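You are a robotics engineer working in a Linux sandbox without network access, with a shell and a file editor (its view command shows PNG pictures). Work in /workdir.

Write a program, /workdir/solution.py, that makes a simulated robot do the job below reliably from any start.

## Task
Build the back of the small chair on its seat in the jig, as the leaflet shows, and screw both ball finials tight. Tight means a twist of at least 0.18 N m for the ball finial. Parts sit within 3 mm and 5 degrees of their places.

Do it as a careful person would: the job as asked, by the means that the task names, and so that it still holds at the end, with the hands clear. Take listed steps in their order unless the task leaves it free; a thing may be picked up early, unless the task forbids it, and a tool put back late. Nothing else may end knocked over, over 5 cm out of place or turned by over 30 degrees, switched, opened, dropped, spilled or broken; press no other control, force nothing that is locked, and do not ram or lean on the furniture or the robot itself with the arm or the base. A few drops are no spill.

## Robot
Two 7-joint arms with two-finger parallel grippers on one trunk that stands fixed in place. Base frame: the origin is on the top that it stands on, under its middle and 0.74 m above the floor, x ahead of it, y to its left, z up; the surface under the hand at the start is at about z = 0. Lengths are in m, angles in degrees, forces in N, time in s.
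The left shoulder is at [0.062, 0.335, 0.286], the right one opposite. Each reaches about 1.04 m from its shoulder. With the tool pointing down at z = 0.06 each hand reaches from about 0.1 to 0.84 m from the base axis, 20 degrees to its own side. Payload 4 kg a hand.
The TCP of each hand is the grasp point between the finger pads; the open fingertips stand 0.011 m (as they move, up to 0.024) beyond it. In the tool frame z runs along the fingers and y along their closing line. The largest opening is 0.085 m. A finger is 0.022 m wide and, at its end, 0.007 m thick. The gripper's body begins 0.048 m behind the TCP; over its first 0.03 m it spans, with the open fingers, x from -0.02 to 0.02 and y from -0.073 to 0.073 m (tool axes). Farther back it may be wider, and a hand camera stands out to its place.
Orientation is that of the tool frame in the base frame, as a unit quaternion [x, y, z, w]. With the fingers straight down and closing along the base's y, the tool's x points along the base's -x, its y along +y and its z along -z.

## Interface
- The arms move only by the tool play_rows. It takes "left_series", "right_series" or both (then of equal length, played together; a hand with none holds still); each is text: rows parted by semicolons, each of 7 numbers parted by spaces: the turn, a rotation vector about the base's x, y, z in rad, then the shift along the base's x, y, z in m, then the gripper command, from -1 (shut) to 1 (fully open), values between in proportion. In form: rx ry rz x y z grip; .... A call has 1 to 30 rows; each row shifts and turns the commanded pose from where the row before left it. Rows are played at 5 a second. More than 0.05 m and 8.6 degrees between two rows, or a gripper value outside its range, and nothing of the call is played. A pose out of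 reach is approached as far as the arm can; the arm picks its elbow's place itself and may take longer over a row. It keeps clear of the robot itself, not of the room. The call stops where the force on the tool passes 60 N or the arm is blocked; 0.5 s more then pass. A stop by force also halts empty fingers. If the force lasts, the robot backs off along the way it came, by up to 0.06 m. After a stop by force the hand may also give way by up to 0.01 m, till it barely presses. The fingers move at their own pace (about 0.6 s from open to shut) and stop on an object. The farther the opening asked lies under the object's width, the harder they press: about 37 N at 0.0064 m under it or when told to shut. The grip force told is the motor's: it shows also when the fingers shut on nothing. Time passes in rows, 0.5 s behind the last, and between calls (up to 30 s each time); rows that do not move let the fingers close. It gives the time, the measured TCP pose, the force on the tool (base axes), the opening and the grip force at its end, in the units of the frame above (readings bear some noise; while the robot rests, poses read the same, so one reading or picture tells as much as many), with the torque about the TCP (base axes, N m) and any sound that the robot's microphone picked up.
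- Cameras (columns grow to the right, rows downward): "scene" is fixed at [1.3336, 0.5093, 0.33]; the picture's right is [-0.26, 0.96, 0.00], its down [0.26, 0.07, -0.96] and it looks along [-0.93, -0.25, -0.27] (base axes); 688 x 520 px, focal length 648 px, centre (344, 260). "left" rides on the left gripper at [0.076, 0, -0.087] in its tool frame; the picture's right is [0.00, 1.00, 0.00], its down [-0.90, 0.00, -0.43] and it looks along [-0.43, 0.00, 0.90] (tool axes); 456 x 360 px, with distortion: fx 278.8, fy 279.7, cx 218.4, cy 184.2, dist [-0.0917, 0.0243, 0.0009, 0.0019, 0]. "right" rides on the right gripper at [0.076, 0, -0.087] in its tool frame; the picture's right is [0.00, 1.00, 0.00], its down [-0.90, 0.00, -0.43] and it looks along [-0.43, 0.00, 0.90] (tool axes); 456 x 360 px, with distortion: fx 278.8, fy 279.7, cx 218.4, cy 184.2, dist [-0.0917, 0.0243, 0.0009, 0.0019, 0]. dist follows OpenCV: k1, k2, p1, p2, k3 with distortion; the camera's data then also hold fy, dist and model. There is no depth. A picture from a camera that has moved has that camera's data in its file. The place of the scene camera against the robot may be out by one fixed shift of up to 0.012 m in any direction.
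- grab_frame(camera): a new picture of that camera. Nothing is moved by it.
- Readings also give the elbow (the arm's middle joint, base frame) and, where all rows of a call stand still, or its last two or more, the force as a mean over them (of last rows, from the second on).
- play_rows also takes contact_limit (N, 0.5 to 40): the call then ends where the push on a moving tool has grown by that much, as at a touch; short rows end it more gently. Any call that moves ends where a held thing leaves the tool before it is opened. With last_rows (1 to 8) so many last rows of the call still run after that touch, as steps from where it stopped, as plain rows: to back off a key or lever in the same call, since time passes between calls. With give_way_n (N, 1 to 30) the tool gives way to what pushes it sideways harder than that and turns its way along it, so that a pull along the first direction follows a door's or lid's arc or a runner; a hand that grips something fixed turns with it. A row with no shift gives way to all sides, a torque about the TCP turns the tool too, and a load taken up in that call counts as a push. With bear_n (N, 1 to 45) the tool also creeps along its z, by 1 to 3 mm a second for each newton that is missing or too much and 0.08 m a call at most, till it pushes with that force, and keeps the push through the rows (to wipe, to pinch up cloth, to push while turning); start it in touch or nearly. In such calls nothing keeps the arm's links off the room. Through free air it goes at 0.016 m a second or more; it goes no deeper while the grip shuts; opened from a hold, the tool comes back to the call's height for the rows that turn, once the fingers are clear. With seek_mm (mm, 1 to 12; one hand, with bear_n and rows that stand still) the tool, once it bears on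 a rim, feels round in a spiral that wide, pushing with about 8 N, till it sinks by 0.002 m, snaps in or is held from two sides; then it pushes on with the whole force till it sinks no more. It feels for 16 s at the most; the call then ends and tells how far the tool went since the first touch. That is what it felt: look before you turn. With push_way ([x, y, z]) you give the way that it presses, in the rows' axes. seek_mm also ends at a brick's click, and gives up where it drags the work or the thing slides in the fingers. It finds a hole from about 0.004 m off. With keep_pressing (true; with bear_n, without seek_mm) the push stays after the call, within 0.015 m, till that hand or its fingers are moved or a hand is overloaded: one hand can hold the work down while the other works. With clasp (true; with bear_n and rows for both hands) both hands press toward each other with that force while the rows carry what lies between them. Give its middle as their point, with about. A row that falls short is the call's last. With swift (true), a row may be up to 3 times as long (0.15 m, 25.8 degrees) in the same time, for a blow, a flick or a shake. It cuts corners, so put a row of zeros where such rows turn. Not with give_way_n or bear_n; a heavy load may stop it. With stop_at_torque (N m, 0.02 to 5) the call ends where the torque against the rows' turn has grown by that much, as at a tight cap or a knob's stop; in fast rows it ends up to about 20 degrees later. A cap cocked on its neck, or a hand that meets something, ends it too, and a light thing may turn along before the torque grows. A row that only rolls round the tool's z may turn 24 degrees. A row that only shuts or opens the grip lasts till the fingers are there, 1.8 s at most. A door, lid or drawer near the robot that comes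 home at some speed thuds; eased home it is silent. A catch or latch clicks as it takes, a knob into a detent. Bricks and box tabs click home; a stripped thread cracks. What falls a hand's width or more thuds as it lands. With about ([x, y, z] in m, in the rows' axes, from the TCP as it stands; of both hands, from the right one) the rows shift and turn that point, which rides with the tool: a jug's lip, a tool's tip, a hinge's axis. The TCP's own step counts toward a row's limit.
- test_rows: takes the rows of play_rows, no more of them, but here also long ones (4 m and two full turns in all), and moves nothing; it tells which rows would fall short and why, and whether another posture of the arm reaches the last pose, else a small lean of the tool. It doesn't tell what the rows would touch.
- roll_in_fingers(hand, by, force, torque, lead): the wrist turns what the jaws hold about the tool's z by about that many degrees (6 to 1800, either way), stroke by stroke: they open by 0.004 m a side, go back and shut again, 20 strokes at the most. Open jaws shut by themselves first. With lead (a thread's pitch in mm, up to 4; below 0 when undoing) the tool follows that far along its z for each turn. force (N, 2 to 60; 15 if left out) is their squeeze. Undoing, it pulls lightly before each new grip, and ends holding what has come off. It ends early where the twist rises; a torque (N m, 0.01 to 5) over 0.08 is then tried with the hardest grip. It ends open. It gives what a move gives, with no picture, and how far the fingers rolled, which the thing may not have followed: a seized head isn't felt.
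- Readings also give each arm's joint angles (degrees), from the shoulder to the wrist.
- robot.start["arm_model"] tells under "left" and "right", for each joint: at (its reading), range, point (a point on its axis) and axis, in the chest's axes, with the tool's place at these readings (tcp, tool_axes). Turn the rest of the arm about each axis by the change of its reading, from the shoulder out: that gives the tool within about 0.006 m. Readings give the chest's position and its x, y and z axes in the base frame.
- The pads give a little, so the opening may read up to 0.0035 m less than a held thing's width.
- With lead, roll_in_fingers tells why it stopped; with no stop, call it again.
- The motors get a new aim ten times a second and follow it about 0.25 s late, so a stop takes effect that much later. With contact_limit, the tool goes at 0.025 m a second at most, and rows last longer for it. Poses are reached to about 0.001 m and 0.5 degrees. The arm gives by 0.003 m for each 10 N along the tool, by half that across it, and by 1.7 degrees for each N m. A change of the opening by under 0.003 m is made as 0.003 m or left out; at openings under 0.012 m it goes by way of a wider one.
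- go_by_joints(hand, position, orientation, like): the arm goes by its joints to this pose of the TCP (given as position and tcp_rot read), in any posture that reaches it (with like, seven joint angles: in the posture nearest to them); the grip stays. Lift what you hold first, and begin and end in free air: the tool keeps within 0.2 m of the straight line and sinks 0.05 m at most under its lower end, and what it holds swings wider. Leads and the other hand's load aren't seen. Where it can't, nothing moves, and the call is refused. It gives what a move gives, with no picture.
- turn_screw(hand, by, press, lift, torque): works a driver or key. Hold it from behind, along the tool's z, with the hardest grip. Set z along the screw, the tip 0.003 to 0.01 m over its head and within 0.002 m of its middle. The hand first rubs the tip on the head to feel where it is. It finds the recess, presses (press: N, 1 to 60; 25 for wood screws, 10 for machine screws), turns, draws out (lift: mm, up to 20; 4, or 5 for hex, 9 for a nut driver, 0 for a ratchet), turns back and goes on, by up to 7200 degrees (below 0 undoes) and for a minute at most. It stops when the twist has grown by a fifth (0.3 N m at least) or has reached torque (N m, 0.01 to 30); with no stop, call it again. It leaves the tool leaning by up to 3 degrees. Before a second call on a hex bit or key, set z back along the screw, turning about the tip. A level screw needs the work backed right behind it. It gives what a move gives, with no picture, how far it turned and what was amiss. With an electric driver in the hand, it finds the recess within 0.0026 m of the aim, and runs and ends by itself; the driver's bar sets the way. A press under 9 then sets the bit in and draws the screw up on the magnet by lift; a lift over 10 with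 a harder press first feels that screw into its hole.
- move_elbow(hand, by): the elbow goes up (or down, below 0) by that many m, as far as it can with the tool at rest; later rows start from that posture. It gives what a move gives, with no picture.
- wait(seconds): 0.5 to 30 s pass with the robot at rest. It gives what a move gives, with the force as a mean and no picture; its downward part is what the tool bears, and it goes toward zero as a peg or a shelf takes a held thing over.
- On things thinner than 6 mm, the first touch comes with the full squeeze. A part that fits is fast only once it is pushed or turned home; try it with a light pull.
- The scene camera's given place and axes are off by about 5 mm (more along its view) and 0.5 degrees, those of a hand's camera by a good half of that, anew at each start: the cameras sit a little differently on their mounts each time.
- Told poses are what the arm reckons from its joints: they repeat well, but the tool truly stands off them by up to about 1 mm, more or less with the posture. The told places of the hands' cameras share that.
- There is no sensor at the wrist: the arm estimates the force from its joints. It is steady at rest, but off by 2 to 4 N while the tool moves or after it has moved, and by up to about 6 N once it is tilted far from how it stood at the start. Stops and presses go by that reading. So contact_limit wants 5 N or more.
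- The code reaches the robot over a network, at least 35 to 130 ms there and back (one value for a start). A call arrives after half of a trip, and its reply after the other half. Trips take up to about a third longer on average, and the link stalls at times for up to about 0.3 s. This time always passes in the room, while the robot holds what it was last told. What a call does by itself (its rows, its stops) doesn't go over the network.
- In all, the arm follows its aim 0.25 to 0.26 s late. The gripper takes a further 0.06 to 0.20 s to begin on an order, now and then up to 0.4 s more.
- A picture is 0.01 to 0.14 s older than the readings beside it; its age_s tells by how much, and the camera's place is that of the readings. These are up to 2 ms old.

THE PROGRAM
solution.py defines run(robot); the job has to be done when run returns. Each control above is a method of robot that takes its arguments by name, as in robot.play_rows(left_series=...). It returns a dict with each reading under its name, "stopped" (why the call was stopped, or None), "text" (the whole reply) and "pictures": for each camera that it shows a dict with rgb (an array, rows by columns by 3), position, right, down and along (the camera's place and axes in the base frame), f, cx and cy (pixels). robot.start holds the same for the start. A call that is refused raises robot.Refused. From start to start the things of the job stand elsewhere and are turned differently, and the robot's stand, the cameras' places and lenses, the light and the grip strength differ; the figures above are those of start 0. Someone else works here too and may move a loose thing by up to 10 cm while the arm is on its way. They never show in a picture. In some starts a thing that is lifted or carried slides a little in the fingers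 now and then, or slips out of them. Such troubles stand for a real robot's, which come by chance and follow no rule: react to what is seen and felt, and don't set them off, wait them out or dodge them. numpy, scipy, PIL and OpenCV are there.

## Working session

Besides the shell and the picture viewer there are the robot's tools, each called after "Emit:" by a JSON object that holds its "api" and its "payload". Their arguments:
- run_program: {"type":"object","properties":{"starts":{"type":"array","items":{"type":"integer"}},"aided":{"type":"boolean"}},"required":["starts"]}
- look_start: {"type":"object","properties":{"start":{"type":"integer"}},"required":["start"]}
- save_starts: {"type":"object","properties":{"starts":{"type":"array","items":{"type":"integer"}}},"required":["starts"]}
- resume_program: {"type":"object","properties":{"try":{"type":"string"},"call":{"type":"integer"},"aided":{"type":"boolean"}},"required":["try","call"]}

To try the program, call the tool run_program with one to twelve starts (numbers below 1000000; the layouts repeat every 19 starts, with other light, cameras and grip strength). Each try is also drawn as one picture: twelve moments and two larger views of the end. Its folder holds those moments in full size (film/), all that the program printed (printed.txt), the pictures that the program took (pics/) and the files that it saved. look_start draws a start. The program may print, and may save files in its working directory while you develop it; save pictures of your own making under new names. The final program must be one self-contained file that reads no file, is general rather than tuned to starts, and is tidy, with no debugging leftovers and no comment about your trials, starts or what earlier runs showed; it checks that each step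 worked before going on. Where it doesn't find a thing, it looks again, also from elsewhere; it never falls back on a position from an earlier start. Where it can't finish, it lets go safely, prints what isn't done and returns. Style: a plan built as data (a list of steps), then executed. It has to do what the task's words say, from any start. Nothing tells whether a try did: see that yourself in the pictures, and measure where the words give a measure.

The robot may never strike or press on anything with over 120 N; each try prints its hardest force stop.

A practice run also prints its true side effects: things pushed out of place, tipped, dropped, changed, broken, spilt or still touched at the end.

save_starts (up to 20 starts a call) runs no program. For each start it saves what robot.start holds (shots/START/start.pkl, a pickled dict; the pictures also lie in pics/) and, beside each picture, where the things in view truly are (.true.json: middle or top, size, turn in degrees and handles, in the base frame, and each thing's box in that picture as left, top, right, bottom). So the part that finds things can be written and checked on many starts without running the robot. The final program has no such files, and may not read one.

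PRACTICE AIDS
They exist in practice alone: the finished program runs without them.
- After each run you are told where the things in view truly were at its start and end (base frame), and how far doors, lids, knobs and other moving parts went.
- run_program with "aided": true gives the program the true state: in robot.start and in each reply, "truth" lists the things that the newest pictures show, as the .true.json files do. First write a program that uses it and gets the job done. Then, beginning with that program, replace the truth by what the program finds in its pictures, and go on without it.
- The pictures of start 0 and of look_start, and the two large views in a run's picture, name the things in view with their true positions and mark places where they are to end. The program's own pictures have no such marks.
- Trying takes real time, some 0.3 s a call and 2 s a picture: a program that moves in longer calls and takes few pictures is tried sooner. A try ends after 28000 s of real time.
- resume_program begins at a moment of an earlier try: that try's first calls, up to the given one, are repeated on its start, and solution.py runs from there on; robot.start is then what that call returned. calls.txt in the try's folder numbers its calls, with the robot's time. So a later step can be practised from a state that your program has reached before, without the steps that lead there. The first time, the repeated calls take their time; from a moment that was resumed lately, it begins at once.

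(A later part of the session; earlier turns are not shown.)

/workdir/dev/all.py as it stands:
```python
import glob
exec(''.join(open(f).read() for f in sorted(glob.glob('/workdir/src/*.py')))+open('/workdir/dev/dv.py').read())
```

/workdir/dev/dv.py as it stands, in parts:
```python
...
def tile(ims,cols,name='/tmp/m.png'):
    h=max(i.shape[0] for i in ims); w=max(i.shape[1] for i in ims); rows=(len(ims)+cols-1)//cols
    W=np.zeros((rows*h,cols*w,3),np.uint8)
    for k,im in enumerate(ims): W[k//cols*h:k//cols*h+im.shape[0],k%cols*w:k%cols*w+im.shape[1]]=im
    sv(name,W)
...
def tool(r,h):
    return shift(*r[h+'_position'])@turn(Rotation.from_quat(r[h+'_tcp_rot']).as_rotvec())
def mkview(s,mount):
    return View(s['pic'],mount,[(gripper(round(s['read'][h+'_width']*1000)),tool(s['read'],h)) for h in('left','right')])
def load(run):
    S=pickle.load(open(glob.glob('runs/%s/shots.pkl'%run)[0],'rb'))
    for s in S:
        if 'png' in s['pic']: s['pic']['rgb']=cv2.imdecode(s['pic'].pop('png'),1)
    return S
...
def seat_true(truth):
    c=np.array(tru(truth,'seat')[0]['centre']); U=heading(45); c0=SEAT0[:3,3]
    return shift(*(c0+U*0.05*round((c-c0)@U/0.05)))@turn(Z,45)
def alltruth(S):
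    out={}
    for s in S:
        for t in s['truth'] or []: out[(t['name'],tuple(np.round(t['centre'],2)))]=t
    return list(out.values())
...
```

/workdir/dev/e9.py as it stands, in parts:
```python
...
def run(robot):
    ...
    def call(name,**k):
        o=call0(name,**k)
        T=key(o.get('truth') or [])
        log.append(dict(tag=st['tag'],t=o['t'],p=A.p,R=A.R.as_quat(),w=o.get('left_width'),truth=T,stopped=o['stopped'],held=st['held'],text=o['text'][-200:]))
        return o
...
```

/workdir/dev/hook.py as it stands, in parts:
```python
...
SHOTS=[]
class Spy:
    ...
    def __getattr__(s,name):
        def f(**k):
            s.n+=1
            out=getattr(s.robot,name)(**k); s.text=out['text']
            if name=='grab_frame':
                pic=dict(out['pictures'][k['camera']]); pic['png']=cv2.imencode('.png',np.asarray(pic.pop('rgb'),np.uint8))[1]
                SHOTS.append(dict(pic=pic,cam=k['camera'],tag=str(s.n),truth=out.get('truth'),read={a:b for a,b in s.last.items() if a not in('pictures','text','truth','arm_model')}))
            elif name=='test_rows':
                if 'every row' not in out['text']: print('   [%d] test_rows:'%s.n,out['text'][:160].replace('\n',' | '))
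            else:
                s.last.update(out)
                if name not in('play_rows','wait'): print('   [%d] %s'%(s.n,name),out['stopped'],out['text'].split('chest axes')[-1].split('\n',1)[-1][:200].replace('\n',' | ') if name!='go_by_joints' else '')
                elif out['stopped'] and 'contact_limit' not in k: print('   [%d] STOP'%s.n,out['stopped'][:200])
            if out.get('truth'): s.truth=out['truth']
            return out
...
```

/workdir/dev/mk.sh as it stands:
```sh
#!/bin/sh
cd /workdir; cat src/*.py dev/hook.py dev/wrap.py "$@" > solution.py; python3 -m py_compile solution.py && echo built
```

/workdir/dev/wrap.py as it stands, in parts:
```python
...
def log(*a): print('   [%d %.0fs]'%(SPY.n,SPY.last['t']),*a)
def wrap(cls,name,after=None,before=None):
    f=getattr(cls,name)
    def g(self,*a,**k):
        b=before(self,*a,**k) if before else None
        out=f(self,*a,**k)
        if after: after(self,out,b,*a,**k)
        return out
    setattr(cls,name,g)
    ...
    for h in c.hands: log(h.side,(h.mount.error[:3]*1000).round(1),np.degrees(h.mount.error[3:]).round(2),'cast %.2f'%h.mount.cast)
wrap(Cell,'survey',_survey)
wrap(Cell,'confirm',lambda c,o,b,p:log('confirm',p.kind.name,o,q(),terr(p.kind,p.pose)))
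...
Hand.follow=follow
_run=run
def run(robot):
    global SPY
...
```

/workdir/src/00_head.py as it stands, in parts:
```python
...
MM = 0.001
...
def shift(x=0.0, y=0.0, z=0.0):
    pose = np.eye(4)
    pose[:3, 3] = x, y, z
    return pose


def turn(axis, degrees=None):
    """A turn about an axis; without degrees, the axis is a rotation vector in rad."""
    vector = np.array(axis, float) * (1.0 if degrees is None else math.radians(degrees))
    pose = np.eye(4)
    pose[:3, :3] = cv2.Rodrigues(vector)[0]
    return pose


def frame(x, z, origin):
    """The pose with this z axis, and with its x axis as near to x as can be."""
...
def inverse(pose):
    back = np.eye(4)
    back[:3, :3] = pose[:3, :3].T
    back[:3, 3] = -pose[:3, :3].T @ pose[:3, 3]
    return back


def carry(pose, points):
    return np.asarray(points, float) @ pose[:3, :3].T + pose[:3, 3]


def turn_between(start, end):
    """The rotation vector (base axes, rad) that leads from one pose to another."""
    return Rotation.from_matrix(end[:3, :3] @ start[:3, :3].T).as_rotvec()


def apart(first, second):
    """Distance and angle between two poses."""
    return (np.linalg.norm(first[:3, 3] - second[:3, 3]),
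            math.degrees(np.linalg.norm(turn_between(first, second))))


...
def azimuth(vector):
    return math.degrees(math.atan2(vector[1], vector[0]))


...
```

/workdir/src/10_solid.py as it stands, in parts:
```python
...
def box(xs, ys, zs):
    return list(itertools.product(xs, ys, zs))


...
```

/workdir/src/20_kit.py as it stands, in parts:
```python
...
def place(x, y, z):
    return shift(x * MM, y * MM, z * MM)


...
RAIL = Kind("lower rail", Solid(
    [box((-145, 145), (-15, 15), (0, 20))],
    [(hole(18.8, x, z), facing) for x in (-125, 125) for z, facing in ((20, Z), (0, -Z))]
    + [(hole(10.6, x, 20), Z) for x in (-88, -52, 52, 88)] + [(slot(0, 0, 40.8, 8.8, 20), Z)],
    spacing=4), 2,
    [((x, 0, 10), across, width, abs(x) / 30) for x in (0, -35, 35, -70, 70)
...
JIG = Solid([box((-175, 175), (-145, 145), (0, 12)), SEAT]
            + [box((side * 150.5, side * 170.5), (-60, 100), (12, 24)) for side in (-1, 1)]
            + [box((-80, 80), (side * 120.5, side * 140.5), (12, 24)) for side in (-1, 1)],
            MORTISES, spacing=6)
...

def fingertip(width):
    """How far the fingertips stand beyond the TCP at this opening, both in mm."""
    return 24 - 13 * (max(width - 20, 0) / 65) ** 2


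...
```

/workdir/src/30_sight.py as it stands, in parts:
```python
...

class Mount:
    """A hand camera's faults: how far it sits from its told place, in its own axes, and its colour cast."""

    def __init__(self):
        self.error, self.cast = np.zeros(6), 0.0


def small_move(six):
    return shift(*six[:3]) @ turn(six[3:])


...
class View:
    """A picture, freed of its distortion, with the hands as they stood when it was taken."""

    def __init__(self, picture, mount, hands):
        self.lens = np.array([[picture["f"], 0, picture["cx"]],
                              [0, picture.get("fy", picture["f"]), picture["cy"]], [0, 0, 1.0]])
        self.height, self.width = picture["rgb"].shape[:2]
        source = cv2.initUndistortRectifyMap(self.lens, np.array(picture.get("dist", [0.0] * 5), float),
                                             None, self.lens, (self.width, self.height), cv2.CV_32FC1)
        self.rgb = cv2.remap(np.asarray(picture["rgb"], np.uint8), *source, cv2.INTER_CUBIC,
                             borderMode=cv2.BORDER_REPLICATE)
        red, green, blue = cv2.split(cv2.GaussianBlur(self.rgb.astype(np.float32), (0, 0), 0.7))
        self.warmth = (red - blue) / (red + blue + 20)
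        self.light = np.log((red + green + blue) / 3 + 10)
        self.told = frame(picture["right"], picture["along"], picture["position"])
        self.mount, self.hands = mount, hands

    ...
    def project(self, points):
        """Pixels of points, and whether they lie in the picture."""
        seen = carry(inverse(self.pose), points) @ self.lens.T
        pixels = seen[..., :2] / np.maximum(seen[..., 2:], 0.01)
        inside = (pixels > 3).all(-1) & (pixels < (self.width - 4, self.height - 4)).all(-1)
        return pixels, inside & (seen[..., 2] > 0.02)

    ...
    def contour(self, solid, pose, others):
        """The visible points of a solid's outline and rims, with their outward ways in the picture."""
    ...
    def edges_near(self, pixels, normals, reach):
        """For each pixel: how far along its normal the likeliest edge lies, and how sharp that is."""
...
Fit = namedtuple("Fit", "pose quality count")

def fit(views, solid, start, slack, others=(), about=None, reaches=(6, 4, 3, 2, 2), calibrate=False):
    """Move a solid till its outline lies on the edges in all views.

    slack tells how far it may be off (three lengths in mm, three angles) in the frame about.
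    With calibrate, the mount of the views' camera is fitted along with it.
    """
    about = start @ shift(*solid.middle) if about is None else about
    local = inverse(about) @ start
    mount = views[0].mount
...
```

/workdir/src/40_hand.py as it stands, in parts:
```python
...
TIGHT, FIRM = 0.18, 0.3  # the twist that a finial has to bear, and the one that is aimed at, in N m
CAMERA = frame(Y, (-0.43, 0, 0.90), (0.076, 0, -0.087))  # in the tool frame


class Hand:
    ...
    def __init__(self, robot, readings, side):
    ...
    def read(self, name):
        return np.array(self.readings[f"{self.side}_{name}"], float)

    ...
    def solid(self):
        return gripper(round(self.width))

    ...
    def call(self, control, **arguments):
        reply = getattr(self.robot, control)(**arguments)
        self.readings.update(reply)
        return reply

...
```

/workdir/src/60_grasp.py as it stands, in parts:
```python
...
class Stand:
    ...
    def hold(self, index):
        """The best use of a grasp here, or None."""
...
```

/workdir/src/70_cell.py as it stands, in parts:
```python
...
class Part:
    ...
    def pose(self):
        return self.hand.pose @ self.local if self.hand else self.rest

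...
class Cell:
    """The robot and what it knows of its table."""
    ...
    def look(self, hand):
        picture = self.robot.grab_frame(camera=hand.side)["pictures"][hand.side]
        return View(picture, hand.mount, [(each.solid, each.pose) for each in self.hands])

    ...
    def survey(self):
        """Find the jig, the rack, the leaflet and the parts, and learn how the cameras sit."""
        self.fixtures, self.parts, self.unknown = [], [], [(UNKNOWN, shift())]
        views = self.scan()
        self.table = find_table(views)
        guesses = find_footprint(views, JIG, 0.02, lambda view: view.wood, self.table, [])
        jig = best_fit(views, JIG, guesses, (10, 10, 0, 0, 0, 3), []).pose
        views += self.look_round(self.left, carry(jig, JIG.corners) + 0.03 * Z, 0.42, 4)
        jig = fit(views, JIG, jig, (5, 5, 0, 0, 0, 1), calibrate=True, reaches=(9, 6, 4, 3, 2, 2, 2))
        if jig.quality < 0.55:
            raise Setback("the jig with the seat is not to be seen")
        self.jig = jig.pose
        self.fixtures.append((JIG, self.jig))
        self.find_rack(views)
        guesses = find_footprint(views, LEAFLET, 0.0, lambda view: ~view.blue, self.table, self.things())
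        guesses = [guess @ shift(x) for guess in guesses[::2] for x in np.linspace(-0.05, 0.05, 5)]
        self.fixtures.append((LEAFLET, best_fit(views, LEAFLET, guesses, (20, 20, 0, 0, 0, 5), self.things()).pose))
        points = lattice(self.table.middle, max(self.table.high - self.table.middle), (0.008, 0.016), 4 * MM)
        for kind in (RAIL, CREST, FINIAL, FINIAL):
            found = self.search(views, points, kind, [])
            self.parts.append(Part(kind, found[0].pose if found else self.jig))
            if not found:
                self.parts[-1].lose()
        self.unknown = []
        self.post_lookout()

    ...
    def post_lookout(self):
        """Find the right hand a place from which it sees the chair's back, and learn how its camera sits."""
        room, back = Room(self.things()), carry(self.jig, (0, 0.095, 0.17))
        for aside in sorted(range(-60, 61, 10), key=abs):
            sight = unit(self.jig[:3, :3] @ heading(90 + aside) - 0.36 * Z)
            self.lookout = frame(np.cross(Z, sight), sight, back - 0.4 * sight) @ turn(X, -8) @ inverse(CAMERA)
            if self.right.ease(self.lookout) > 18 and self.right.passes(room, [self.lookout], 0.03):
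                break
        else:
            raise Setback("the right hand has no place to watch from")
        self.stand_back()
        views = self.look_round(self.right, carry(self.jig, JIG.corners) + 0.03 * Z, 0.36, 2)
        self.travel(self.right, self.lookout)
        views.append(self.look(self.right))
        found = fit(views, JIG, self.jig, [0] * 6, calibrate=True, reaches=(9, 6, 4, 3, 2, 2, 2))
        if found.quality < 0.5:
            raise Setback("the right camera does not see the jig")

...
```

View /tmp/m.png

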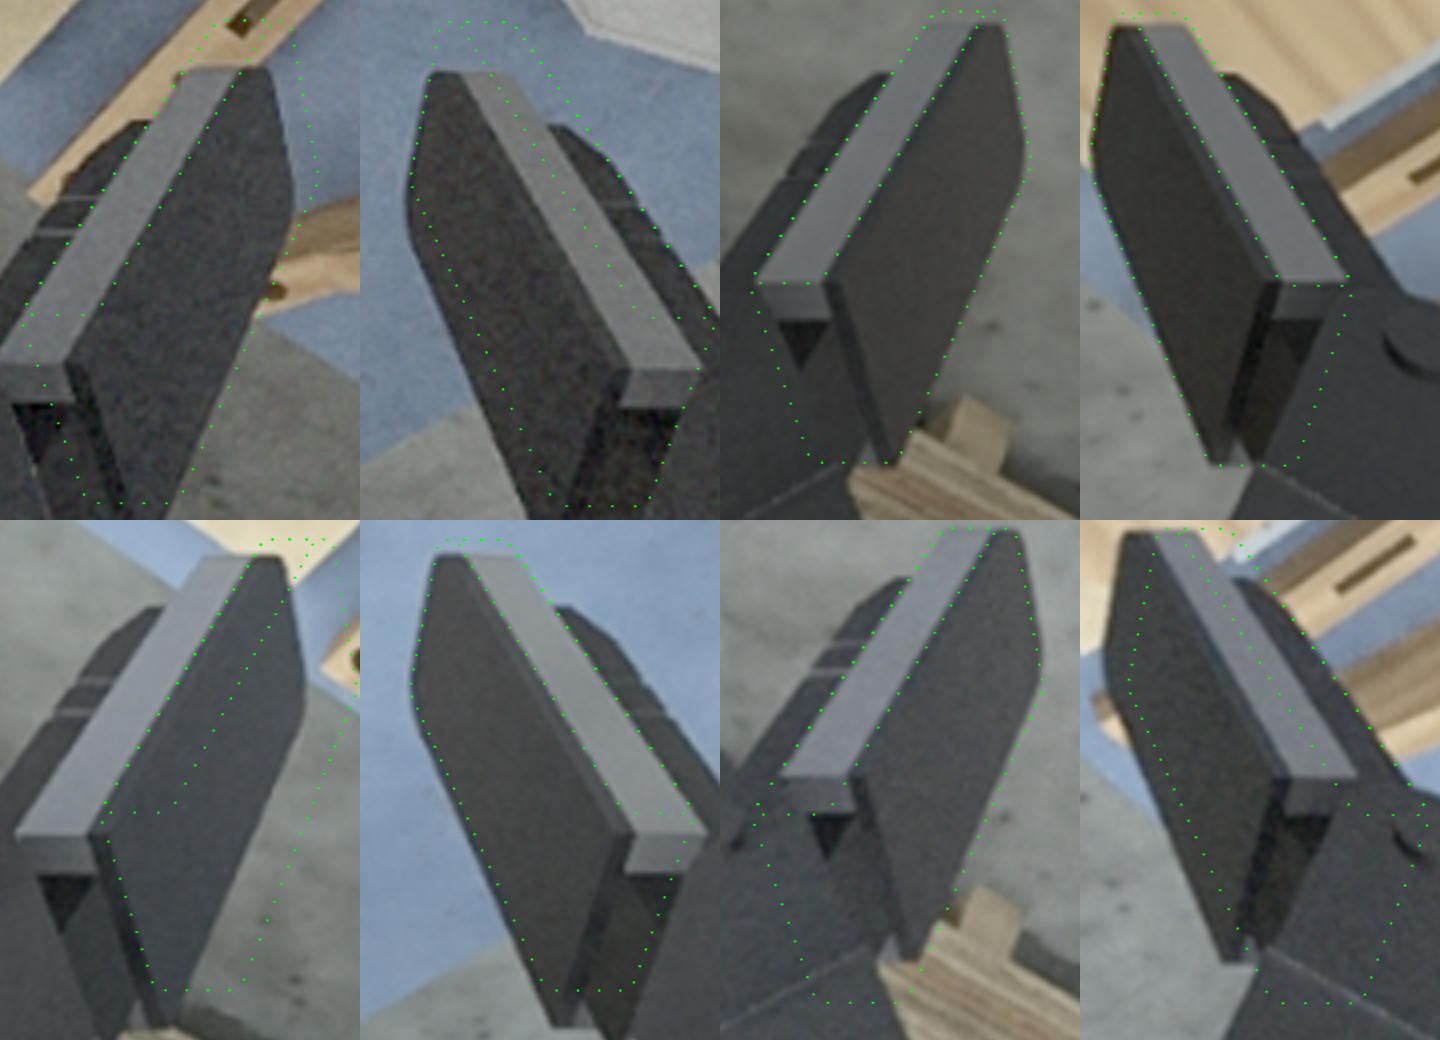

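```bash
cd /workdir && cat > /tmp/t7.py <<'EOF'
exec(open('dev/all.py').read())
VS=[]
for i in range(19):
    st=pickle.load(open(f'shots/{i}/start.pkl','rb'))
    for h in('left','right'):
        v=View(st['pictures'][h],Mount(),[]); v.told=inverse(tool(st,h))@v.told; VS.append(v)
def marks(h=42.6,r=1.3,T=7.6,t=11,L=37.5,w=11):
    E=[((w,h+r,t),(w,h+r,t-L),Y),((w,h+r,t-L),(w,h+T,t-L),Z),((w,h,t),(-w,h,t),Z),((-w,h,t),(-w,h,t-L+8),-X)]
    return np.array([[(np.linspace(a,b,14)[1:-1]+k*0.45*n)*(1,s,1) for a,b,n in E for s in(-1,1)] for k in(-1,1)]).reshape(2,-1,3)*MM
def search(v,M,centre=np.zeros(3),steps=(1,0.2)):
    for step in steps:
        offs=centre+np.array(box(*[np.arange(-8,9)*step*MM]*3))
        px=v.project(M[:,None]+offs[:,None])[0].astype(np.float32)
        d,b=(cv2.remap(v.light,p,None,cv2.INTER_LINEAR,borderMode=cv2.BORDER_REPLICATE) for p in px)
        sc=np.tanh((b-d)/0.3).mean(1); centre=offs[np.argmax(sc)]
    return centre,sc.max()
M=marks(); t0=time.time(); F=[search(v,M) for v in VS]; print(time.time()-t0)
D=np.array([f[0] for f in F])*1000; print(D.mean(0),D.std(0),np.abs(D).max(0)); print(np.array([f[1] for f in F]))
par=dict(r=1.3,T=7.6,L=37.5,w=11)
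def sc(par):
    G=[search(v,marks(**par),f[0],(0.2,)) for v,f in zip(VS,F)]; return np.mean([g[1] for g in G]),np.mean([g[0] for g in G],0)*1000
best=sc(par)
for step in(0.3,):
  for k in('r','L','w'):
    for sg in(1,-1):
        while True:
            p=dict(par); p[k]+=sg*step; s=sc(p)
            if s[0]>best[0]+1e-4: best,par=s,p
            else: break
print(par,best)
M=marks(**par); ims=[]
for v,f in list(zip(VS,F))[:4]:
    c,_=search(v,M); im=cv2.resize((255*(v.rgb/255.)**0.6).astype(np.uint8),None,fx=4,fy=4,interpolation=cv2.INTER_CUBIC)
    for a in v.project(M.mean(0)+c)[0]: cv2.circle(im,tuple(np.round((a+.5)*4-.5).astype(int).tolist()),1,(0,255,0),-1)
    ims+= [np.hstack([im[225*4:355*4,45*4:135*4],im[225*4:355*4,305*4:395*4]])]
tile(ims,2)
EOF
python3 /tmp/t7.py
```

```text
6.096341848373413
[ 1.07 -0.75  0.12] [2.54 1.83 3.37] [7.4 3.8 8.4]
[0.82 0.8  0.81 0.81 0.77 0.77 0.75 0.73 0.81 0.79 0.76 0.75 0.73 0.78 0.78 0.77 0.81 0.75 0.77 0.83 0.75 0.8  0.8  0.78 0.65 0.77 0.78 0.78 0.83 0.81 0.72 0.8  0.78 0.76 0.78 0.86 0.81 0.84]
{'r': 1.3, 'T': 7.6, 'L': 36.900000000000006, 'w': 10.7} (np.float32(0.8052199), array([ 1.05, -0.72, -0.15]))
```

View /tmp/m.png

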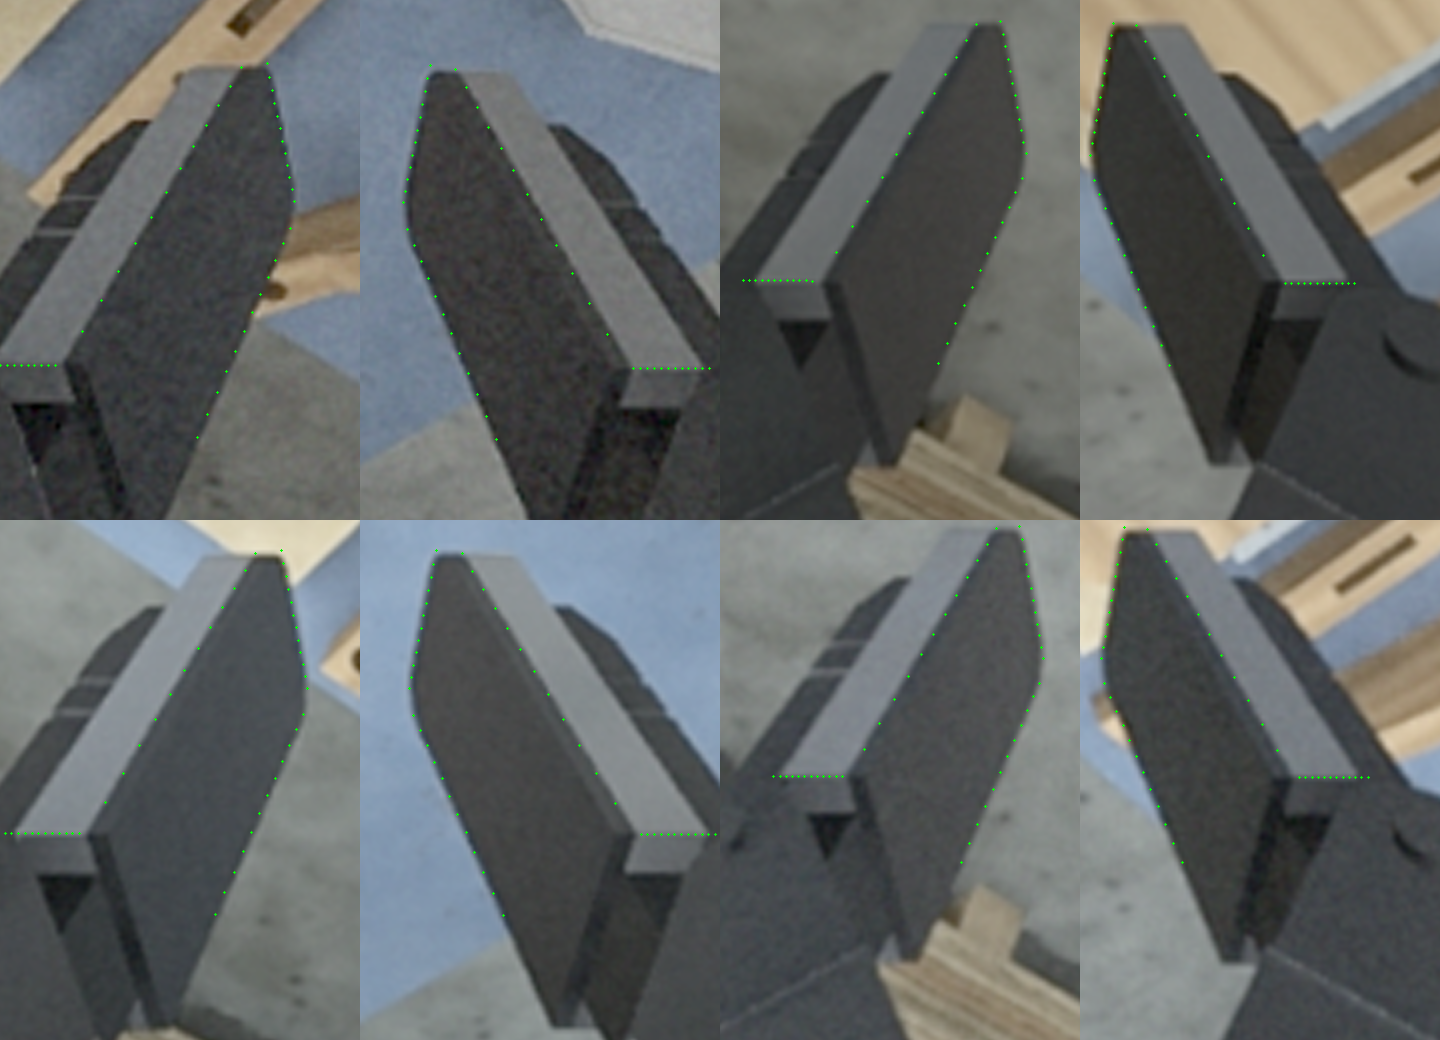

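```bash
cd /workdir && python3 - <<'EOF'
s=open('src/30_sight.py').read()
old=s[s.index("def fit(views"):]
new='''def fit(views, solid, start, slack, others=(), about=None, reaches=(6, 4, 3, 2, 2), aim=False):
    """Move a solid till its outline lies on the edges in all views.

    slack tells how far it may be off (three lengths in mm, three angles) in the frame about.
    With aim, the turn of the views' camera on its mount is fitted along with it.
    """
    about = start @ shift(*solid.middle) if about is None else about
    local = inverse(about) @ start
    mount = views[0].mount
    sigma = np.r_[np.multiply(slack[:3], MM), np.radians(slack[3:]), [0.005 * aim] * 3] + 1e-7
    move, errors, sharpness = np.zeros(6), [], []
    for reach in reaches:
        matches = []
        for view in views:
            points, pixels, normals = view.contour(solid, about @ small_move(move) @ local, others)
            if len(points):
                offsets, sharp = view.edges_near(pixels, normals, reach)
                lines = np.column_stack([normals, -(normals * pixels).sum(1) - offsets]) @ view.lens
                matches.append((view, carry(local, points), lines, sharp))
        if not matches:
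            return Fit(start, 0.0, 0)
        for _ in range(3):
            stiffness = np.diag(sigma ** -2)
            pull = stiffness @ np.r_[move, mount.error[3:] * aim]
            errors, sharpness = [], []
            for view, points, lines, sharp in matches:
                into_camera = inverse(view.pose) @ about
                moved = carry(small_move(move), points)
                seen = carry(into_camera, moved)
                error = (lines * seen).sum(1) / seen[:, 2]
                by_camera = lines / seen[:, 2:]
                by_solid = by_camera @ into_camera[:3, :3]
                slope = np.hstack([by_solid, np.cross(moved - move[:3], by_solid), -np.cross(seen, by_camera)])
                weight = np.minimum(sharp / 0.06, 1) ** 2 / (1 + (error / (0.3 * reach)) ** 2) ** 2
                stiffness += slope.T @ (slope * weight[:, None])
                pull += slope.T @ (weight * error)
                errors.append(error)
                sharpness.append(sharp)
            step = np.linalg.solve(stiffness, pull)
            move -= step[:6]
            mount.error[3:] -= step[6:] * aim
    errors, sharpness = np.concatenate(errors), np.concatenate(sharpness)
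    quality = np.mean(np.exp(-(errors / 1.2) ** 2) * np.clip(sharpness / 0.025, 0, 1))
    return Fit(about @ small_move(move) @ local, float(quality), len(errors))


def calibrate(views, tool, jig, slack):
    """Learn how a camera sits: its place from its open fingers, its turn from the jig, which is fitted too.

    tool is the pose of the camera's hand at the last view.
    """
    last, light = views[-1], np.mean([view.light for view in views], axis=0)
    for step in (1.5 * MM, 0.3 * MM, 0.1 * MM):
        offsets = step * np.array(box(*[range(-8, 9)] * 3))
        sides = carry(tool, [PAD_EDGES[0] + side * max(0.7 * step, 0.45 * MM) * PAD_EDGES[1] for side in (-1, 1)])
        dark, bright = (cv2.remap(light, last.project(side - offsets[:, None] @ last.pose[:3, :3].T)[0].astype(np.float32),
                                  None, cv2.INTER_LINEAR, borderMode=cv2.BORDER_REPLICATE) for side in sides)
        last.mount.error[:3] += offsets[np.argmax(np.tanh((bright - dark) / 0.3).mean(1))]
        found = fit(views, JIG, jig, slack, reaches=(9, 6, 4, 3, 2, 2), aim=True)
    return found
'''
s=s.replace(old,new)
open('src/30_sight.py','w').write(s)
s=open('src/20_kit.py').read()
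s=s.replace('''def fingertip(width):''','''# Points on the edges of the open pads in the tool frame, and the ways from their dark to their bright sides.
PAD_EDGES = np.hstack([np.array([np.linspace(start, end, 14)[1:-1] * MM, [way] * 12]) * (1, side, 1)
                       for side in (-1, 1) for start, end, way in (
                           ((10.7, 43.9, 11), (10.7, 43.9, -25.9), Y), ((10.7, 43.9, -25.9), (10.7, 48.9, -25.9), Z),
                           ((10.7, 42.6, 11), (-10.7, 42.6, 11), Z), ((-10.7, 42.6, 11), (-10.7, 42.6, -18), -X))])


def fingertip(width):''')
open('src/20_kit.py','w').write(s)
s=open('src/70_cell.py').read()
s=s.replace("jig = fit(views, JIG, jig, (5, 5, 0, 0, 0, 1), calibrate=True, reaches=(9, 6, 4, 3, 2, 2, 2))","jig = calibrate(views, self.left.pose, jig, (5, 5, 0, 0, 0, 1))")
s=s.replace('''        found = fit(views, JIG, self.jig, [0] * 6, calibrate=True, reaches=(9, 6, 4, 3, 2, 2, 2))
        if found.quality < 0.5:''','''        if calibrate(views, self.right.pose, self.jig, [0] * 6).quality < 0.5:''')
open('src/70_cell.py','w').write(s)
EOF
cat > /tmp/t6.py <<'EOF'
exec(open('dev/all.py').read())
P0=PAD_EDGES.copy(); D={}
runs=['022_start0','019_start4','019_start6','019_start9','019_start12','019_start17','019_start18']
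for run in runs:
    A=load(run); S=[s for s in A if s['cam']=='left'][:14]; m=Mount(); D[run]=(A,S,m,[mkview(s,m) for s in S],seat_true(alltruth(S)))
for off in [(0,0,0),(1,0,0),(-1,0,0),(0,0,1),(0,0,-1),(0,0.7,0),(0,-0.7,0)]:
  PAD_EDGES=P0.copy(); PAD_EDGES[0]+=np.array(off)*MM; Q=[];E=[]
  for run in runs:
    A,S,m,V,J=D[run]; m.error[:]=0
    j=calibrate(V,tool(S[-1]['read'],'left'),J,(5,5,0,0,0,1)); Q.append(j.quality); E.append((j.pose-J)[:2,3]*1000)
    if off==(0,0,0): print(run,'%.3f'%j.quality,m.error*1000,E[-1],'%.2f'%azimuth(j.pose[:3,0]))
  A,S,m,V,J=D[runs[0]]; out=[]
  for s in A:
    if s['tag'] in('140','149'):
        tl=tool(s['read'],'left'); P=tl@place(0,0,17)@turn(X,180)@place(0,0,-10)
        f=fit([mkview(s,m)],RAIL.solid,P,(4,0,4,0,3,0),[(JIG,J)],tl@place(0,0,12),(6,4,3,2,2)); out+=[carry(inverse(tl)@f.pose,RAIL.solid.middle)[::2]*1000,'%.1f'%apart(f.pose,P)[1],'%.2f'%f.quality]
  print(off,'%.4f'%np.mean(Q),np.mean(E,0),np.std(E,0),*out)
EOF
python3 /tmp/t6.py
```

```text
022_start0 0.816 [-1.3  -3.4   4.7   4.93  6.45 -5.72] [-0.13 -0.11] 45.11
019_start4 0.802 [ 1.2   1.9   3.7  -4.23  1.16  1.23] [ 0.4 -1.1] 44.96
019_start6 0.715 [ 0.9  -0.2   2.2  -4.36 -0.72 -0.15] [-0.27  0.98] 45.02
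019_start9 0.756 [ 0.6   1.3   0.5  -1.49  3.17 -1.06] [ 0.15 -2.4 ] 44.86
019_start12 0.724 [ 0.7   0.6  -3.3  -5.54 10.13  3.38] [0.91 0.44] 45.03
019_start17 0.815 [-1.9   3.1  -2.   -0.16  4.23  1.8 ] [ 1.69 -0.98] 45.19
019_start18 0.824 [-1.3  -0.7   0.1  -6.59  0.21  1.76] [1.15 1.83] 45.20
(0, 0, 0) 0.7789 [ 0.56 -0.19] [0.66 1.32] [-0.01 16.48] 1.4 0.47 [-0.21 16.49] 1.9 0.37
(1, 0, 0) 0.7745 [0.87 0.02] [0.71 1.34] [ 0.8  16.48] 1.3 0.48 [-1.82 20.17] 0.8 0.42
(-1, 0, 0) 0.7828 [ 0.21 -0.33] [0.67 1.24] [-2.4  19.65] 1.1 0.49 [-0.58 18.63] 1.5 0.39
(0, 0, 1) 0.7841 [0.55 0.52] [0.73 1.18] [-0.32 17.64] 1.3 0.50 [ 0.63 15.86] 2.9 0.42
(0, 0, -1) 0.7657 [ 0.52 -0.85] [0.65 1.4 ] [-2.49 18.93] 0.6 0.54 [-0.72 18.12] 0.8 0.39
(0, 0.7, 0) 0.7773 [ 0.58 -0.35] [0.67 1.24] [-1.56 18.2 ] 0.8 0.79 [-1.69 18.24] 1.1 0.82
(0, -0.7, 0) 0.7810 [0.52 0.03] [0.69 1.33] [ 0.65 15.75] 1.9 0.29 [-0.06 16.42] 2.1 0.38
```

```bash
cd /workdir && cat > /tmp/t8.py <<'EOF'
exec(open('dev/all.py').read())
A=load('022_start0')
def edges(h):
    t=fingertip(2*h)
    return np.hstack([np.array([np.linspace(start, end, 14)[1:-1] * MM, [way] * 12]) * (1, side, 1)
                       for side in (-1, 1) for start, end, way in (
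                           ((10.7, h+1.3, t), (10.7, h+1.3, t-36.9), Y), ((10.7, h+1.3, t-36.9), (10.7, h+6.3, t-36.9), Z),
                           ((10.7, h, t), (-10.7, h, t), Z), ((-10.7, h, t), (-10.7, h, t-29), -X))])
for s in A[:60]:
    if s['cam']!='left': continue
    m=Mount(); m.error[3:]=0.005,0.0055,-0.0057; v=mkview(s,m); tl=tool(s['read'],'left'); E=edges(s['read']['left_width']*500)
    for step in (1.5 * MM, 0.3 * MM, 0.1 * MM):
        offsets = step * np.array(box(*[range(-8, 9)] * 3))
        sides = carry(tl, [E[0] + side * max(0.7 * step, 0.45 * MM) * E[1] for side in (-1, 1)])
        dark, bright = (cv2.remap(v.light, v.project(side - offsets[:, None] @ v.pose[:3, :3].T)[0].astype(np.float32),None, cv2.INTER_LINEAR, borderMode=cv2.BORDER_REPLICATE) for side in sides)
        sc=np.tanh((bright - dark) / 0.3).mean(1); m.error[:3] += offsets[np.argmax(sc)]
    T=inverse(tl)@v.told
    if int(s['tag'])<160: print(s['tag'],s['read']['left_width'],m.error[:3]*1000,'%.2f'%sc.max(),'told',T[:3,3]*1000,np.degrees(turn_between(CAMERA,T)),'ty_z %.2f'%tl[2,1])
print({k:v for k,v in s['pic'].items() if k!='rgb'})
EOF
python3 /tmp/t8.py
```

```text
9 0.0852 [ 0.5 -3.8  4.2] 0.90 told [ 76.25  -1.18 -86.6 ] [-0.14 -0.02 -0.18] ty_z 0.00
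12 0.0852 [ 0.4 -3.1  4.1] 0.90 told [ 76.99  -0.77 -86.08] [-0.09 -0.12 -0.02] ty_z 0.00
15 0.0852 [ 0.2 -3.1  3.9] 0.91 told [ 76.83  -0.74 -85.91] [-0.13 -0.08 -0.11] ty_z 0.00
18 0.0852 [-0.7 -3.4  4.1] 0.89 told [ 76.49   0.59 -86.38] [ 0.07 -0.01 -0.03] ty_z 0.00
21 0.0852 [-0.7 -3.   4. ] 0.91 told [ 76.87   0.75 -85.93] [ 0.16 -0.1  -0.05] ty_z 0.00
24 0.0852 [-0.3 -2.9  3.9] 0.91 told [ 77.05   0.27 -85.85] [ 0.06 -0.09  0.01] ty_z 0.00
27 0.0852 [-0.1 -3.   4.3] 0.90 told [ 77.3    0.05 -86.05] [ 0.05 -0.19 -0.01] ty_z -0.00
30 0.0852 [ 0.  -2.8  4.3] 0.89 told [ 77.39  -0.45 -86.05] [-0.04 -0.18 -0.14] ty_z -0.01
33 0.0852 [ 0.2 -3.2  4.1] 0.85 told [ 76.82  -0.61 -86.05] [-0.08 -0.09 -0.05] ty_z -0.00
36 0.0852 [ 0.2 -3.3  4.2] 0.72 told [ 76.75  -0.72 -86.21] [-0.09 -0.07 -0.09] ty_z -0.00
39 0.0852 [ 0.5 -3.   4.3] 0.93 told [ 77.1  -1.  -86.2] [-0.06 -0.09 -0.13] ty_z 0.00
42 0.0852 [ 0.5 -3.5  4.1] 0.89 told [ 76.23  -1.22 -86.36] [-0.13  0.02 -0.18] ty_z 0.00
45 0.0852 [ 0.1 -3.1  5. ] 0.82 told [ 77.27  -0.27 -87.14] [-0.02 -0.06 -0.02] ty_z 0.00
48 0.0852 [-1.3 -3.3  4.5] 0.77 told [ 76.83   1.03 -86.76] [ 0.14 -0.01 -0.14] ty_z -0.00
66 0.0376 [ 0.2 -3.9  6. ] 0.60 told [ 75.69  -0.82 -87.68] [-0.25  0.28  0.01] ty_z 0.00
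76 0.0164 [-0.8 -5.3 -0.1] 0.51 told [ 75.2    0.47 -86.88] [ 0.03  0.3  -0.19] ty_z -0.00
81 0.0164 [-0.5 -5.3 -1.1] 0.51 told [ 75.49   0.38 -86.51] [ 0.07  0.22 -0.02] ty_z -0.00
87 0.0852 [-0.5 -4.6  3.2] 0.85 told [ 74.97  -0.05 -86.7 ] [-0.05  0.26 -0.17] ty_z -0.01
91 0.0384 [ 0.7 -3.2  5.1] 0.64 told [ 76.16  -1.24 -86.4 ] [-0.16  0.17 -0.08] ty_z 0.00
100 0.0164 [ 0.  -4.8 -1. ] 0.50 told [ 76.97  -0.45 -86.68] [-0.02 -0.06 -0.11] ty_z -0.00
104 0.0164 [ 0.  -5.3 -2.5] 0.50 told [ 77.14  -0.38 -86.73] [ 0.02 -0.1  -0.14] ty_z 0.00
110 0.0848 [ 0.  -2.9  4.6] 0.79 told [ 77.44  -0.32 -86.41] [-0.04 -0.22 -0.01] ty_z -0.00
115 0.0848 [-0.1 -2.9  4.9] 0.87 told [ 77.32  -0.28 -86.8 ] [ 0.02 -0.09 -0.13] ty_z 0.00
118 0.0848 [ 0.3 -3.1  3.5] 0.90 told [ 76.59  -0.38 -85.6 ] [ 0.06 -0.1   0.  ] ty_z 0.00
122 0.0848 [-1.  -4.3  3.5] 0.90 told [ 75.18   0.84 -86.36] [0.   0.18 0.05] ty_z -0.00
129 0.052 [-0.9 -3.9  4.7] 0.69 told [ 76.44   0.83 -87.06] [ 0.18 -0.02 -0.1 ] ty_z -0.02
140 0.03 [-0.7 -4.6  2.9] 0.42 told [ 75.01   0.56 -86.54] [ 0.09  0.25 -0.11] ty_z -0.00
149 0.03 [-0.4 -4.6  3.1] 0.44 told [ 75.28   0.11 -86.82] [ 0.04  0.21 -0.14] ty_z 0.00
155 0.0852 [-0.6 -4.3  3.5] 0.84 told [ 75.21   0.46 -86.61] [ 0.04  0.21 -0.05] ty_z 0.00
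159 0.0344 [ 0.1 -3.7  4.9] 0.64 told [ 75.35  -0.51 -86.41] [-0.12  0.28 -0.05] ty_z 0.00
{'position': array([0.64, 0.21, 0.41]), 'right': array([-0.87,  0.5 ,  0.  ]), 'down': array([0.45, 0.78, 0.43]), 'along': array([ 0.21,  0.38, -0.9 ]), 'f': 278.8, 'cx': 218.4, 'cy': 184.2, 'fy': 279.7, 'dist': array([-0.09,  0.02,  0.  ,  0.  ,  0.  ]), 'model': 'radial', 'age_s': 0.053}
```

```bash
cd /workdir && cat > /tmp/t8.py <<'EOF'
exec(open('dev/all.py').read())
for run in ['022_start0','019_start4','019_start9','016_start0']:
  A=load(run)
  for h in('left','right'):
    S=[s for s in A if s['cam']==h]
    if len(S)<3: continue
    T=[tool(s['read'],h) for s in S]; C=[frame(s['pic']['right'],s['pic']['along'],s['pic']['position']) for s in S]
    d=np.array([c[:3,3]-carry(t,(0.076,0,-0.0865)) for t,c in zip(T,C)])*1000
    r=np.array([np.degrees(turn_between(t@CAMERA,c)) for t,c in zip(T,C)])
    print(run,h,len(S),'pos mean',d.mean(0),'std',d.std(0),'rot',r.mean(0),r.std(0))
    if run=='022_start0' and h=='left':
        for s,a,b in list(zip(S,d,r))[:30:2]: print('  ',s['tag'],a,b,np.array(s['read'][h+'_position']),s['read'][h+'_tcp_rot'])
print(repr(s['pic']['position'].tolist()),s['pic']['right'].tolist())
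for i in range(8):
    st=pickle.load(open(f'shots/{i}/start.pkl','rb'))
    print(i,*[(np.array(st['pictures'][h]['position'])-carry(tool(st,h),(0.076,0,-0.0865)))*1000 for h in('left','right')])
EOF
python3 /tmp/t8.py
```

```text
022_start0 left 55 pos mean [0.41 1.01 0.06] std [0.28 0.28 0.23] rot [-0.14  0.09  0.06] [0.07 0.06 0.06]
   9 [0.39 1.12 0.23] [-0.21  0.06  0.06] [0.8  0.18 0.34] [0.947, -0.099, 0.304, 0.032]
   15 [0.63 1.09 0.01] [-0.18  0.    0.01] [0.75 0.64 0.34] [0.931, 0.199, 0.3, -0.063]
   21 [ 0.42  1.21 -0.14] [-0.13  0.09  0.11] [0.53 0.45 0.43] [0.581, 0.784, 0.132, -0.176]
   27 [0.62 1.22 0.16] [-0.16  0.12  0.03] [0.48 0.1  0.43] [0.823, 0.523, 0.188, -0.12]
   33 [ 0.62  0.93 -0.05] [-0.13  0.04  0.01] [ 0.22 -0.12  0.43] [0.956, 0.194, 0.217, -0.045]
   39 [1.14 1.   0.1 ] [-0.11  0.09  0.1 ] [0.36 0.12 0.36] [0.985, 0.0, 0.174, 0.0]
   45 [0.47 1.35 0.16] [-0.06  0.02  0.02] [0.51 0.24 0.34] [0.853, 0.492, -0.15, 0.088]
   66 [0.37 0.8  1.18] [-0.37 -0.02 -0.01] [ 0.12 -0.05  0.25] [0.924, -0.383, -0.002, 0.0]
   81 [0.09 0.63 0.01] [-0.21  0.1   0.02] [0.45 0.29 0.21] [-0.384, 0.923, -0.003, -0.003]
   91 [ 0.99  0.77 -0.1 ] [-0.23 -0.01  0.08] [ 0.17 -0.    0.25] [0.924, -0.382, 0.0, 0.0]
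   104 [0.53 1.07 0.24] [-0.06  0.09  0.14] [0.28 0.11 0.21] [0.924, 0.383, 0.003, 0.001]
   115 [0.42 1.29 0.3 ] [-0.07  0.06  0.13] [0.62 0.28 0.19] [0.867, 0.499, 0.0, 0.0]
   122 [ 0.28  1.14 -0.14] [-0.09  0.15 -0.05] [0.62 0.28 0.19] [-0.261, 0.965, -0.001, 0.0]
   140 [0.31 1.09 0.04] [-0.24  0.11  0.11] [0.36 0.2  0.31] [-0.38, 0.925, 0.0, 0.001]
   155 [0.23 0.88 0.12] [-0.18  0.12  0.05] [0.36 0.2  0.14] [-0.385, 0.923, 0.003, 0.006]
022_start0 right 12 pos mean [ 1.41 -0.25 -0.62] std [0.13 0.17 0.13] rot [-0.16  0.07  0.09] [0.04 0.02 0.03]
019_start4 left 7 pos mean [-0.4  -1.27  0.09] std [0.18 0.19 0.18] rot [ 0.07 -0.11  0.06] [0.04 0.05 0.04]
019_start9 left 7 pos mean [-0.09 -1.27  0.14] std [0.22 0.11 0.04] rot [ 0.05 -0.06 -0.02] [0.05 0.04 0.05]
016_start0 left 18 pos mean [0.42 1.01 0.14] std [0.22 0.25 0.26] rot [-0.13  0.09  0.07] [0.06 0.07 0.03]
[0.3085, 0.1456, 0.2237] [-0.7112, 0.703, 0.0001]
0 [0.  0.9 0.1] [ 0.5   0.05 -0.5 ]
1 [0.4  0.73 0.  ] [ 1.17 -0.1  -0.55]
2 [ 0.7 -1.2  0.1] [-0.9 -1.7 -0.6]
3 [-0.33 -1.2   0.15] [-1.3 -0.9 -0.5]
4 [-0.73 -1.25  0.15] [-2.  -0.2 -0.6]
5 [-1.1   0.75 -0.1 ] [ 0.1  1.1 -0.4]
6 [-1.1  1.1 -0.1] [ 0.5  1.  -0.5]
7 [-0.7 -1.5  0. ] [-1.8 -1.  -0.7]
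```

```bash
cd /workdir && cat > /tmp/t6.py <<'EOF'
exec(open('dev/all.py').read())
C0=frame(Y,(-0.4302,0,0.9027),(0.076,0,-0.0865))
runs=['022_start0','019_start4','019_start6','019_start9','019_start12','019_start17','019_start18']
def mk(s,m,mode):
    v=mkview(s,m); T=tool(s['read'],s['cam'])@C0
    if mode&1: v.told[:3,3]=T[:3,3]
    if mode&2: v.told[:3,:3]=T[:3,:3]
    return v
for mode in range(4):
  Q=[];E=[];out=[]
  for run in runs:
    A=load(run); S=[s for s in A if s['cam']=='left'][:14]; m=Mount(); V=[mk(s,m,mode) for s in S]; J=seat_true(alltruth(S))
    j=calibrate(V,V[-1].told@inverse(C0),J,(5,5,0,0,0,1)); Q.append(j.quality); E.append((j.pose-J)[:2,3]*1000)
    if run==runs[0]:
      out.append(m.error*1000)
      for s in A:
        if s['tag'] in('140','149'):
            v=mk(s,m,mode); tl=v.told@inverse(C0); P=tl@place(0,0,17)@turn(X,180)@place(0,0,-10)
            f=fit([v],RAIL.solid,P,(4,0,4,0,3,0),[(JIG,J)],tl@place(0,0,12),(6,4,3,2,2)); out+=[carry(inverse(tl)@f.pose,RAIL.solid.middle)[::2]*1000,'%.1f'%apart(f.pose,P)[1],'%.2f'%f.quality]
  print(mode,'%.4f'%np.mean(Q),np.array(Q),np.array(E).round(1).tolist(),'\n   ',*out)
EOF
python3 /tmp/t6.py
```

```text
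0 0.7783 [0.81 0.8  0.72 0.75 0.73 0.81 0.83] [[-0.0, -0.2], [0.3, -1.7], [-0.5, 1.2], [0.1, -2.8], [0.6, 0.4], [2.0, -0.7], [1.1, 2.3]] 
    [ 0.   -4.    4.1   3.78  4.14 -5.69] [-0.37 17.95] 0.2 0.84 [-0.41 17.84] 1.0 0.81
1 0.7791 [0.81 0.8  0.73 0.76 0.72 0.82 0.82] [[-0.6, -1.1], [0.9, 0.2], [-0.2, -0.6], [0.0, -1.3], [1.4, -0.7], [1.1, 0.7], [0.8, 0.4]] 
    [ 0.1  -3.9   4.1   4.6   3.78 -5.71] [-0.24 17.78] 0.4 0.81 [-0.37 17.78] 1.1 0.77
2 0.7619 [0.8  0.79 0.7  0.75 0.72 0.78 0.8 ] [[0.7, 1.0], [-0.1, -2.4], [0.1, 0.7], [-0.0, -3.0], [-1.1, 0.9], [2.3, -0.5], [2.4, 3.3]] 
    [ 0.   -4.2   4.1   2.08  4.3  -5.78] [-0.32 17.85] 0.2 0.84 [-0.38 17.77] 0.9 0.81
3 0.7688 [0.8  0.79 0.71 0.75 0.72 0.79 0.81] [[0.2, 0.0], [0.4, -0.6], [1.1, -0.4], [-0.2, -1.6], [-0.4, -0.2], [1.2, 0.8], [2.6, 1.8]] 
    [ 0.   -4.1   4.2   2.92  4.19 -5.74] [-0.42 18.03] 0.2 0.84 [-0.46 17.93] 0.9 0.80
```

```bash
cd /workdir && python3 - <<'EOF'
s=open('src/30_sight.py').read()
s=s.replace('''class Mount:''','''CAMERA = frame(Y, (-0.43, 0, 0.903), (0.076, 0, -0.0865))  # in the tool frame


class Mount:''')
s=s.replace("def __init__(self, picture, mount, hands):","def __init__(self, picture, mount, tool, hands):")
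s=s.replace('''frame(picture["right"], picture["along"], picture["position"])''','''frame(picture["right"], picture["along"], carry(tool, CAMERA[:3, 3]))''')
s=s.replace('''def calibrate(views, tool, jig, slack):
    """Learn how a camera sits: its place from its open fingers, its turn from the jig, which is fitted too.

    tool is the pose of the camera's hand at the last view.
    """
    last, light = views[-1], np.mean([view.light for view in views], axis=0)
''','''def calibrate(views, jig, slack):
    """Learn how a camera sits: its place from its open fingers, its turn from the jig, which is fitted too."""
    last, light = views[-1], np.mean([view.light for view in views], axis=0)
    tool = last.told @ inverse(CAMERA)
''')
open('src/30_sight.py','w').write(s)
s=open('src/40_hand.py').read()
s=s.replace("CAMERA = frame(Y, (-0.43, 0, 0.90), (0.076, 0, -0.087))  # in the tool frame\n","")
open('src/40_hand.py','w').write(s)
s=open('src/70_cell.py').read()
s=s.replace("calibrate(views, self.left.pose, jig,","calibrate(views, jig,").replace("calibrate(views, self.right.pose, self.jig,","calibrate(views, self.jig,")
s=s.replace('''        picture = self.robot.grab_frame(camera=hand.side)["pictures"][hand.side]
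        return View(picture, hand.mount, [''','''        picture = hand.call("grab_frame", camera=hand.side)["pictures"][hand.side]
        return View(picture, hand.mount, hand.pose, [''')
open('src/70_cell.py','w').write(s)
s=open('dev/dv.py').read()
s=s.replace("return View(s['pic'],mount,[","return View(s['pic'],mount,tool(s['read'],s['cam']),[")
open('dev/dv.py','w').write(s)
s=open('dev/hook.py').read()
s=s.replace("            if name=='grab_frame':\n","            if name=='grab_frame':\n                s.last.update(out)\n                if not SHOTS: print('   grab keys',list(out))\n")
open('dev/hook.py','w').write(s)
s=open('dev/wrap.py').read()
s=s.replace("wrap(Cell,'survey',_survey)","wrap(Cell,'post_lookout',_survey)")
s=s.replace("_run=run\n","""_shut=Cell.shut_on
def shut_on(c,h,p,hold):
    w=[]; j=h.jaws
    def jaws(o): j(o); w.append(round(h.width,1))
    h.jaws=jaws
    try: return _shut(c,h,p,hold)
    except Setback: log('shut widths',w,'expected',hold.grasp.width,'miss',((h.pose-hold.pose@hold.grasp.pose)[:3,3]*1000).round(1)); raise
    finally: del h.jaws
Cell.shut_on=shut_on
_run=run
""")
open('dev/wrap.py','w').write(s)
EOF
dev/mk.sh
```

```text
built
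```

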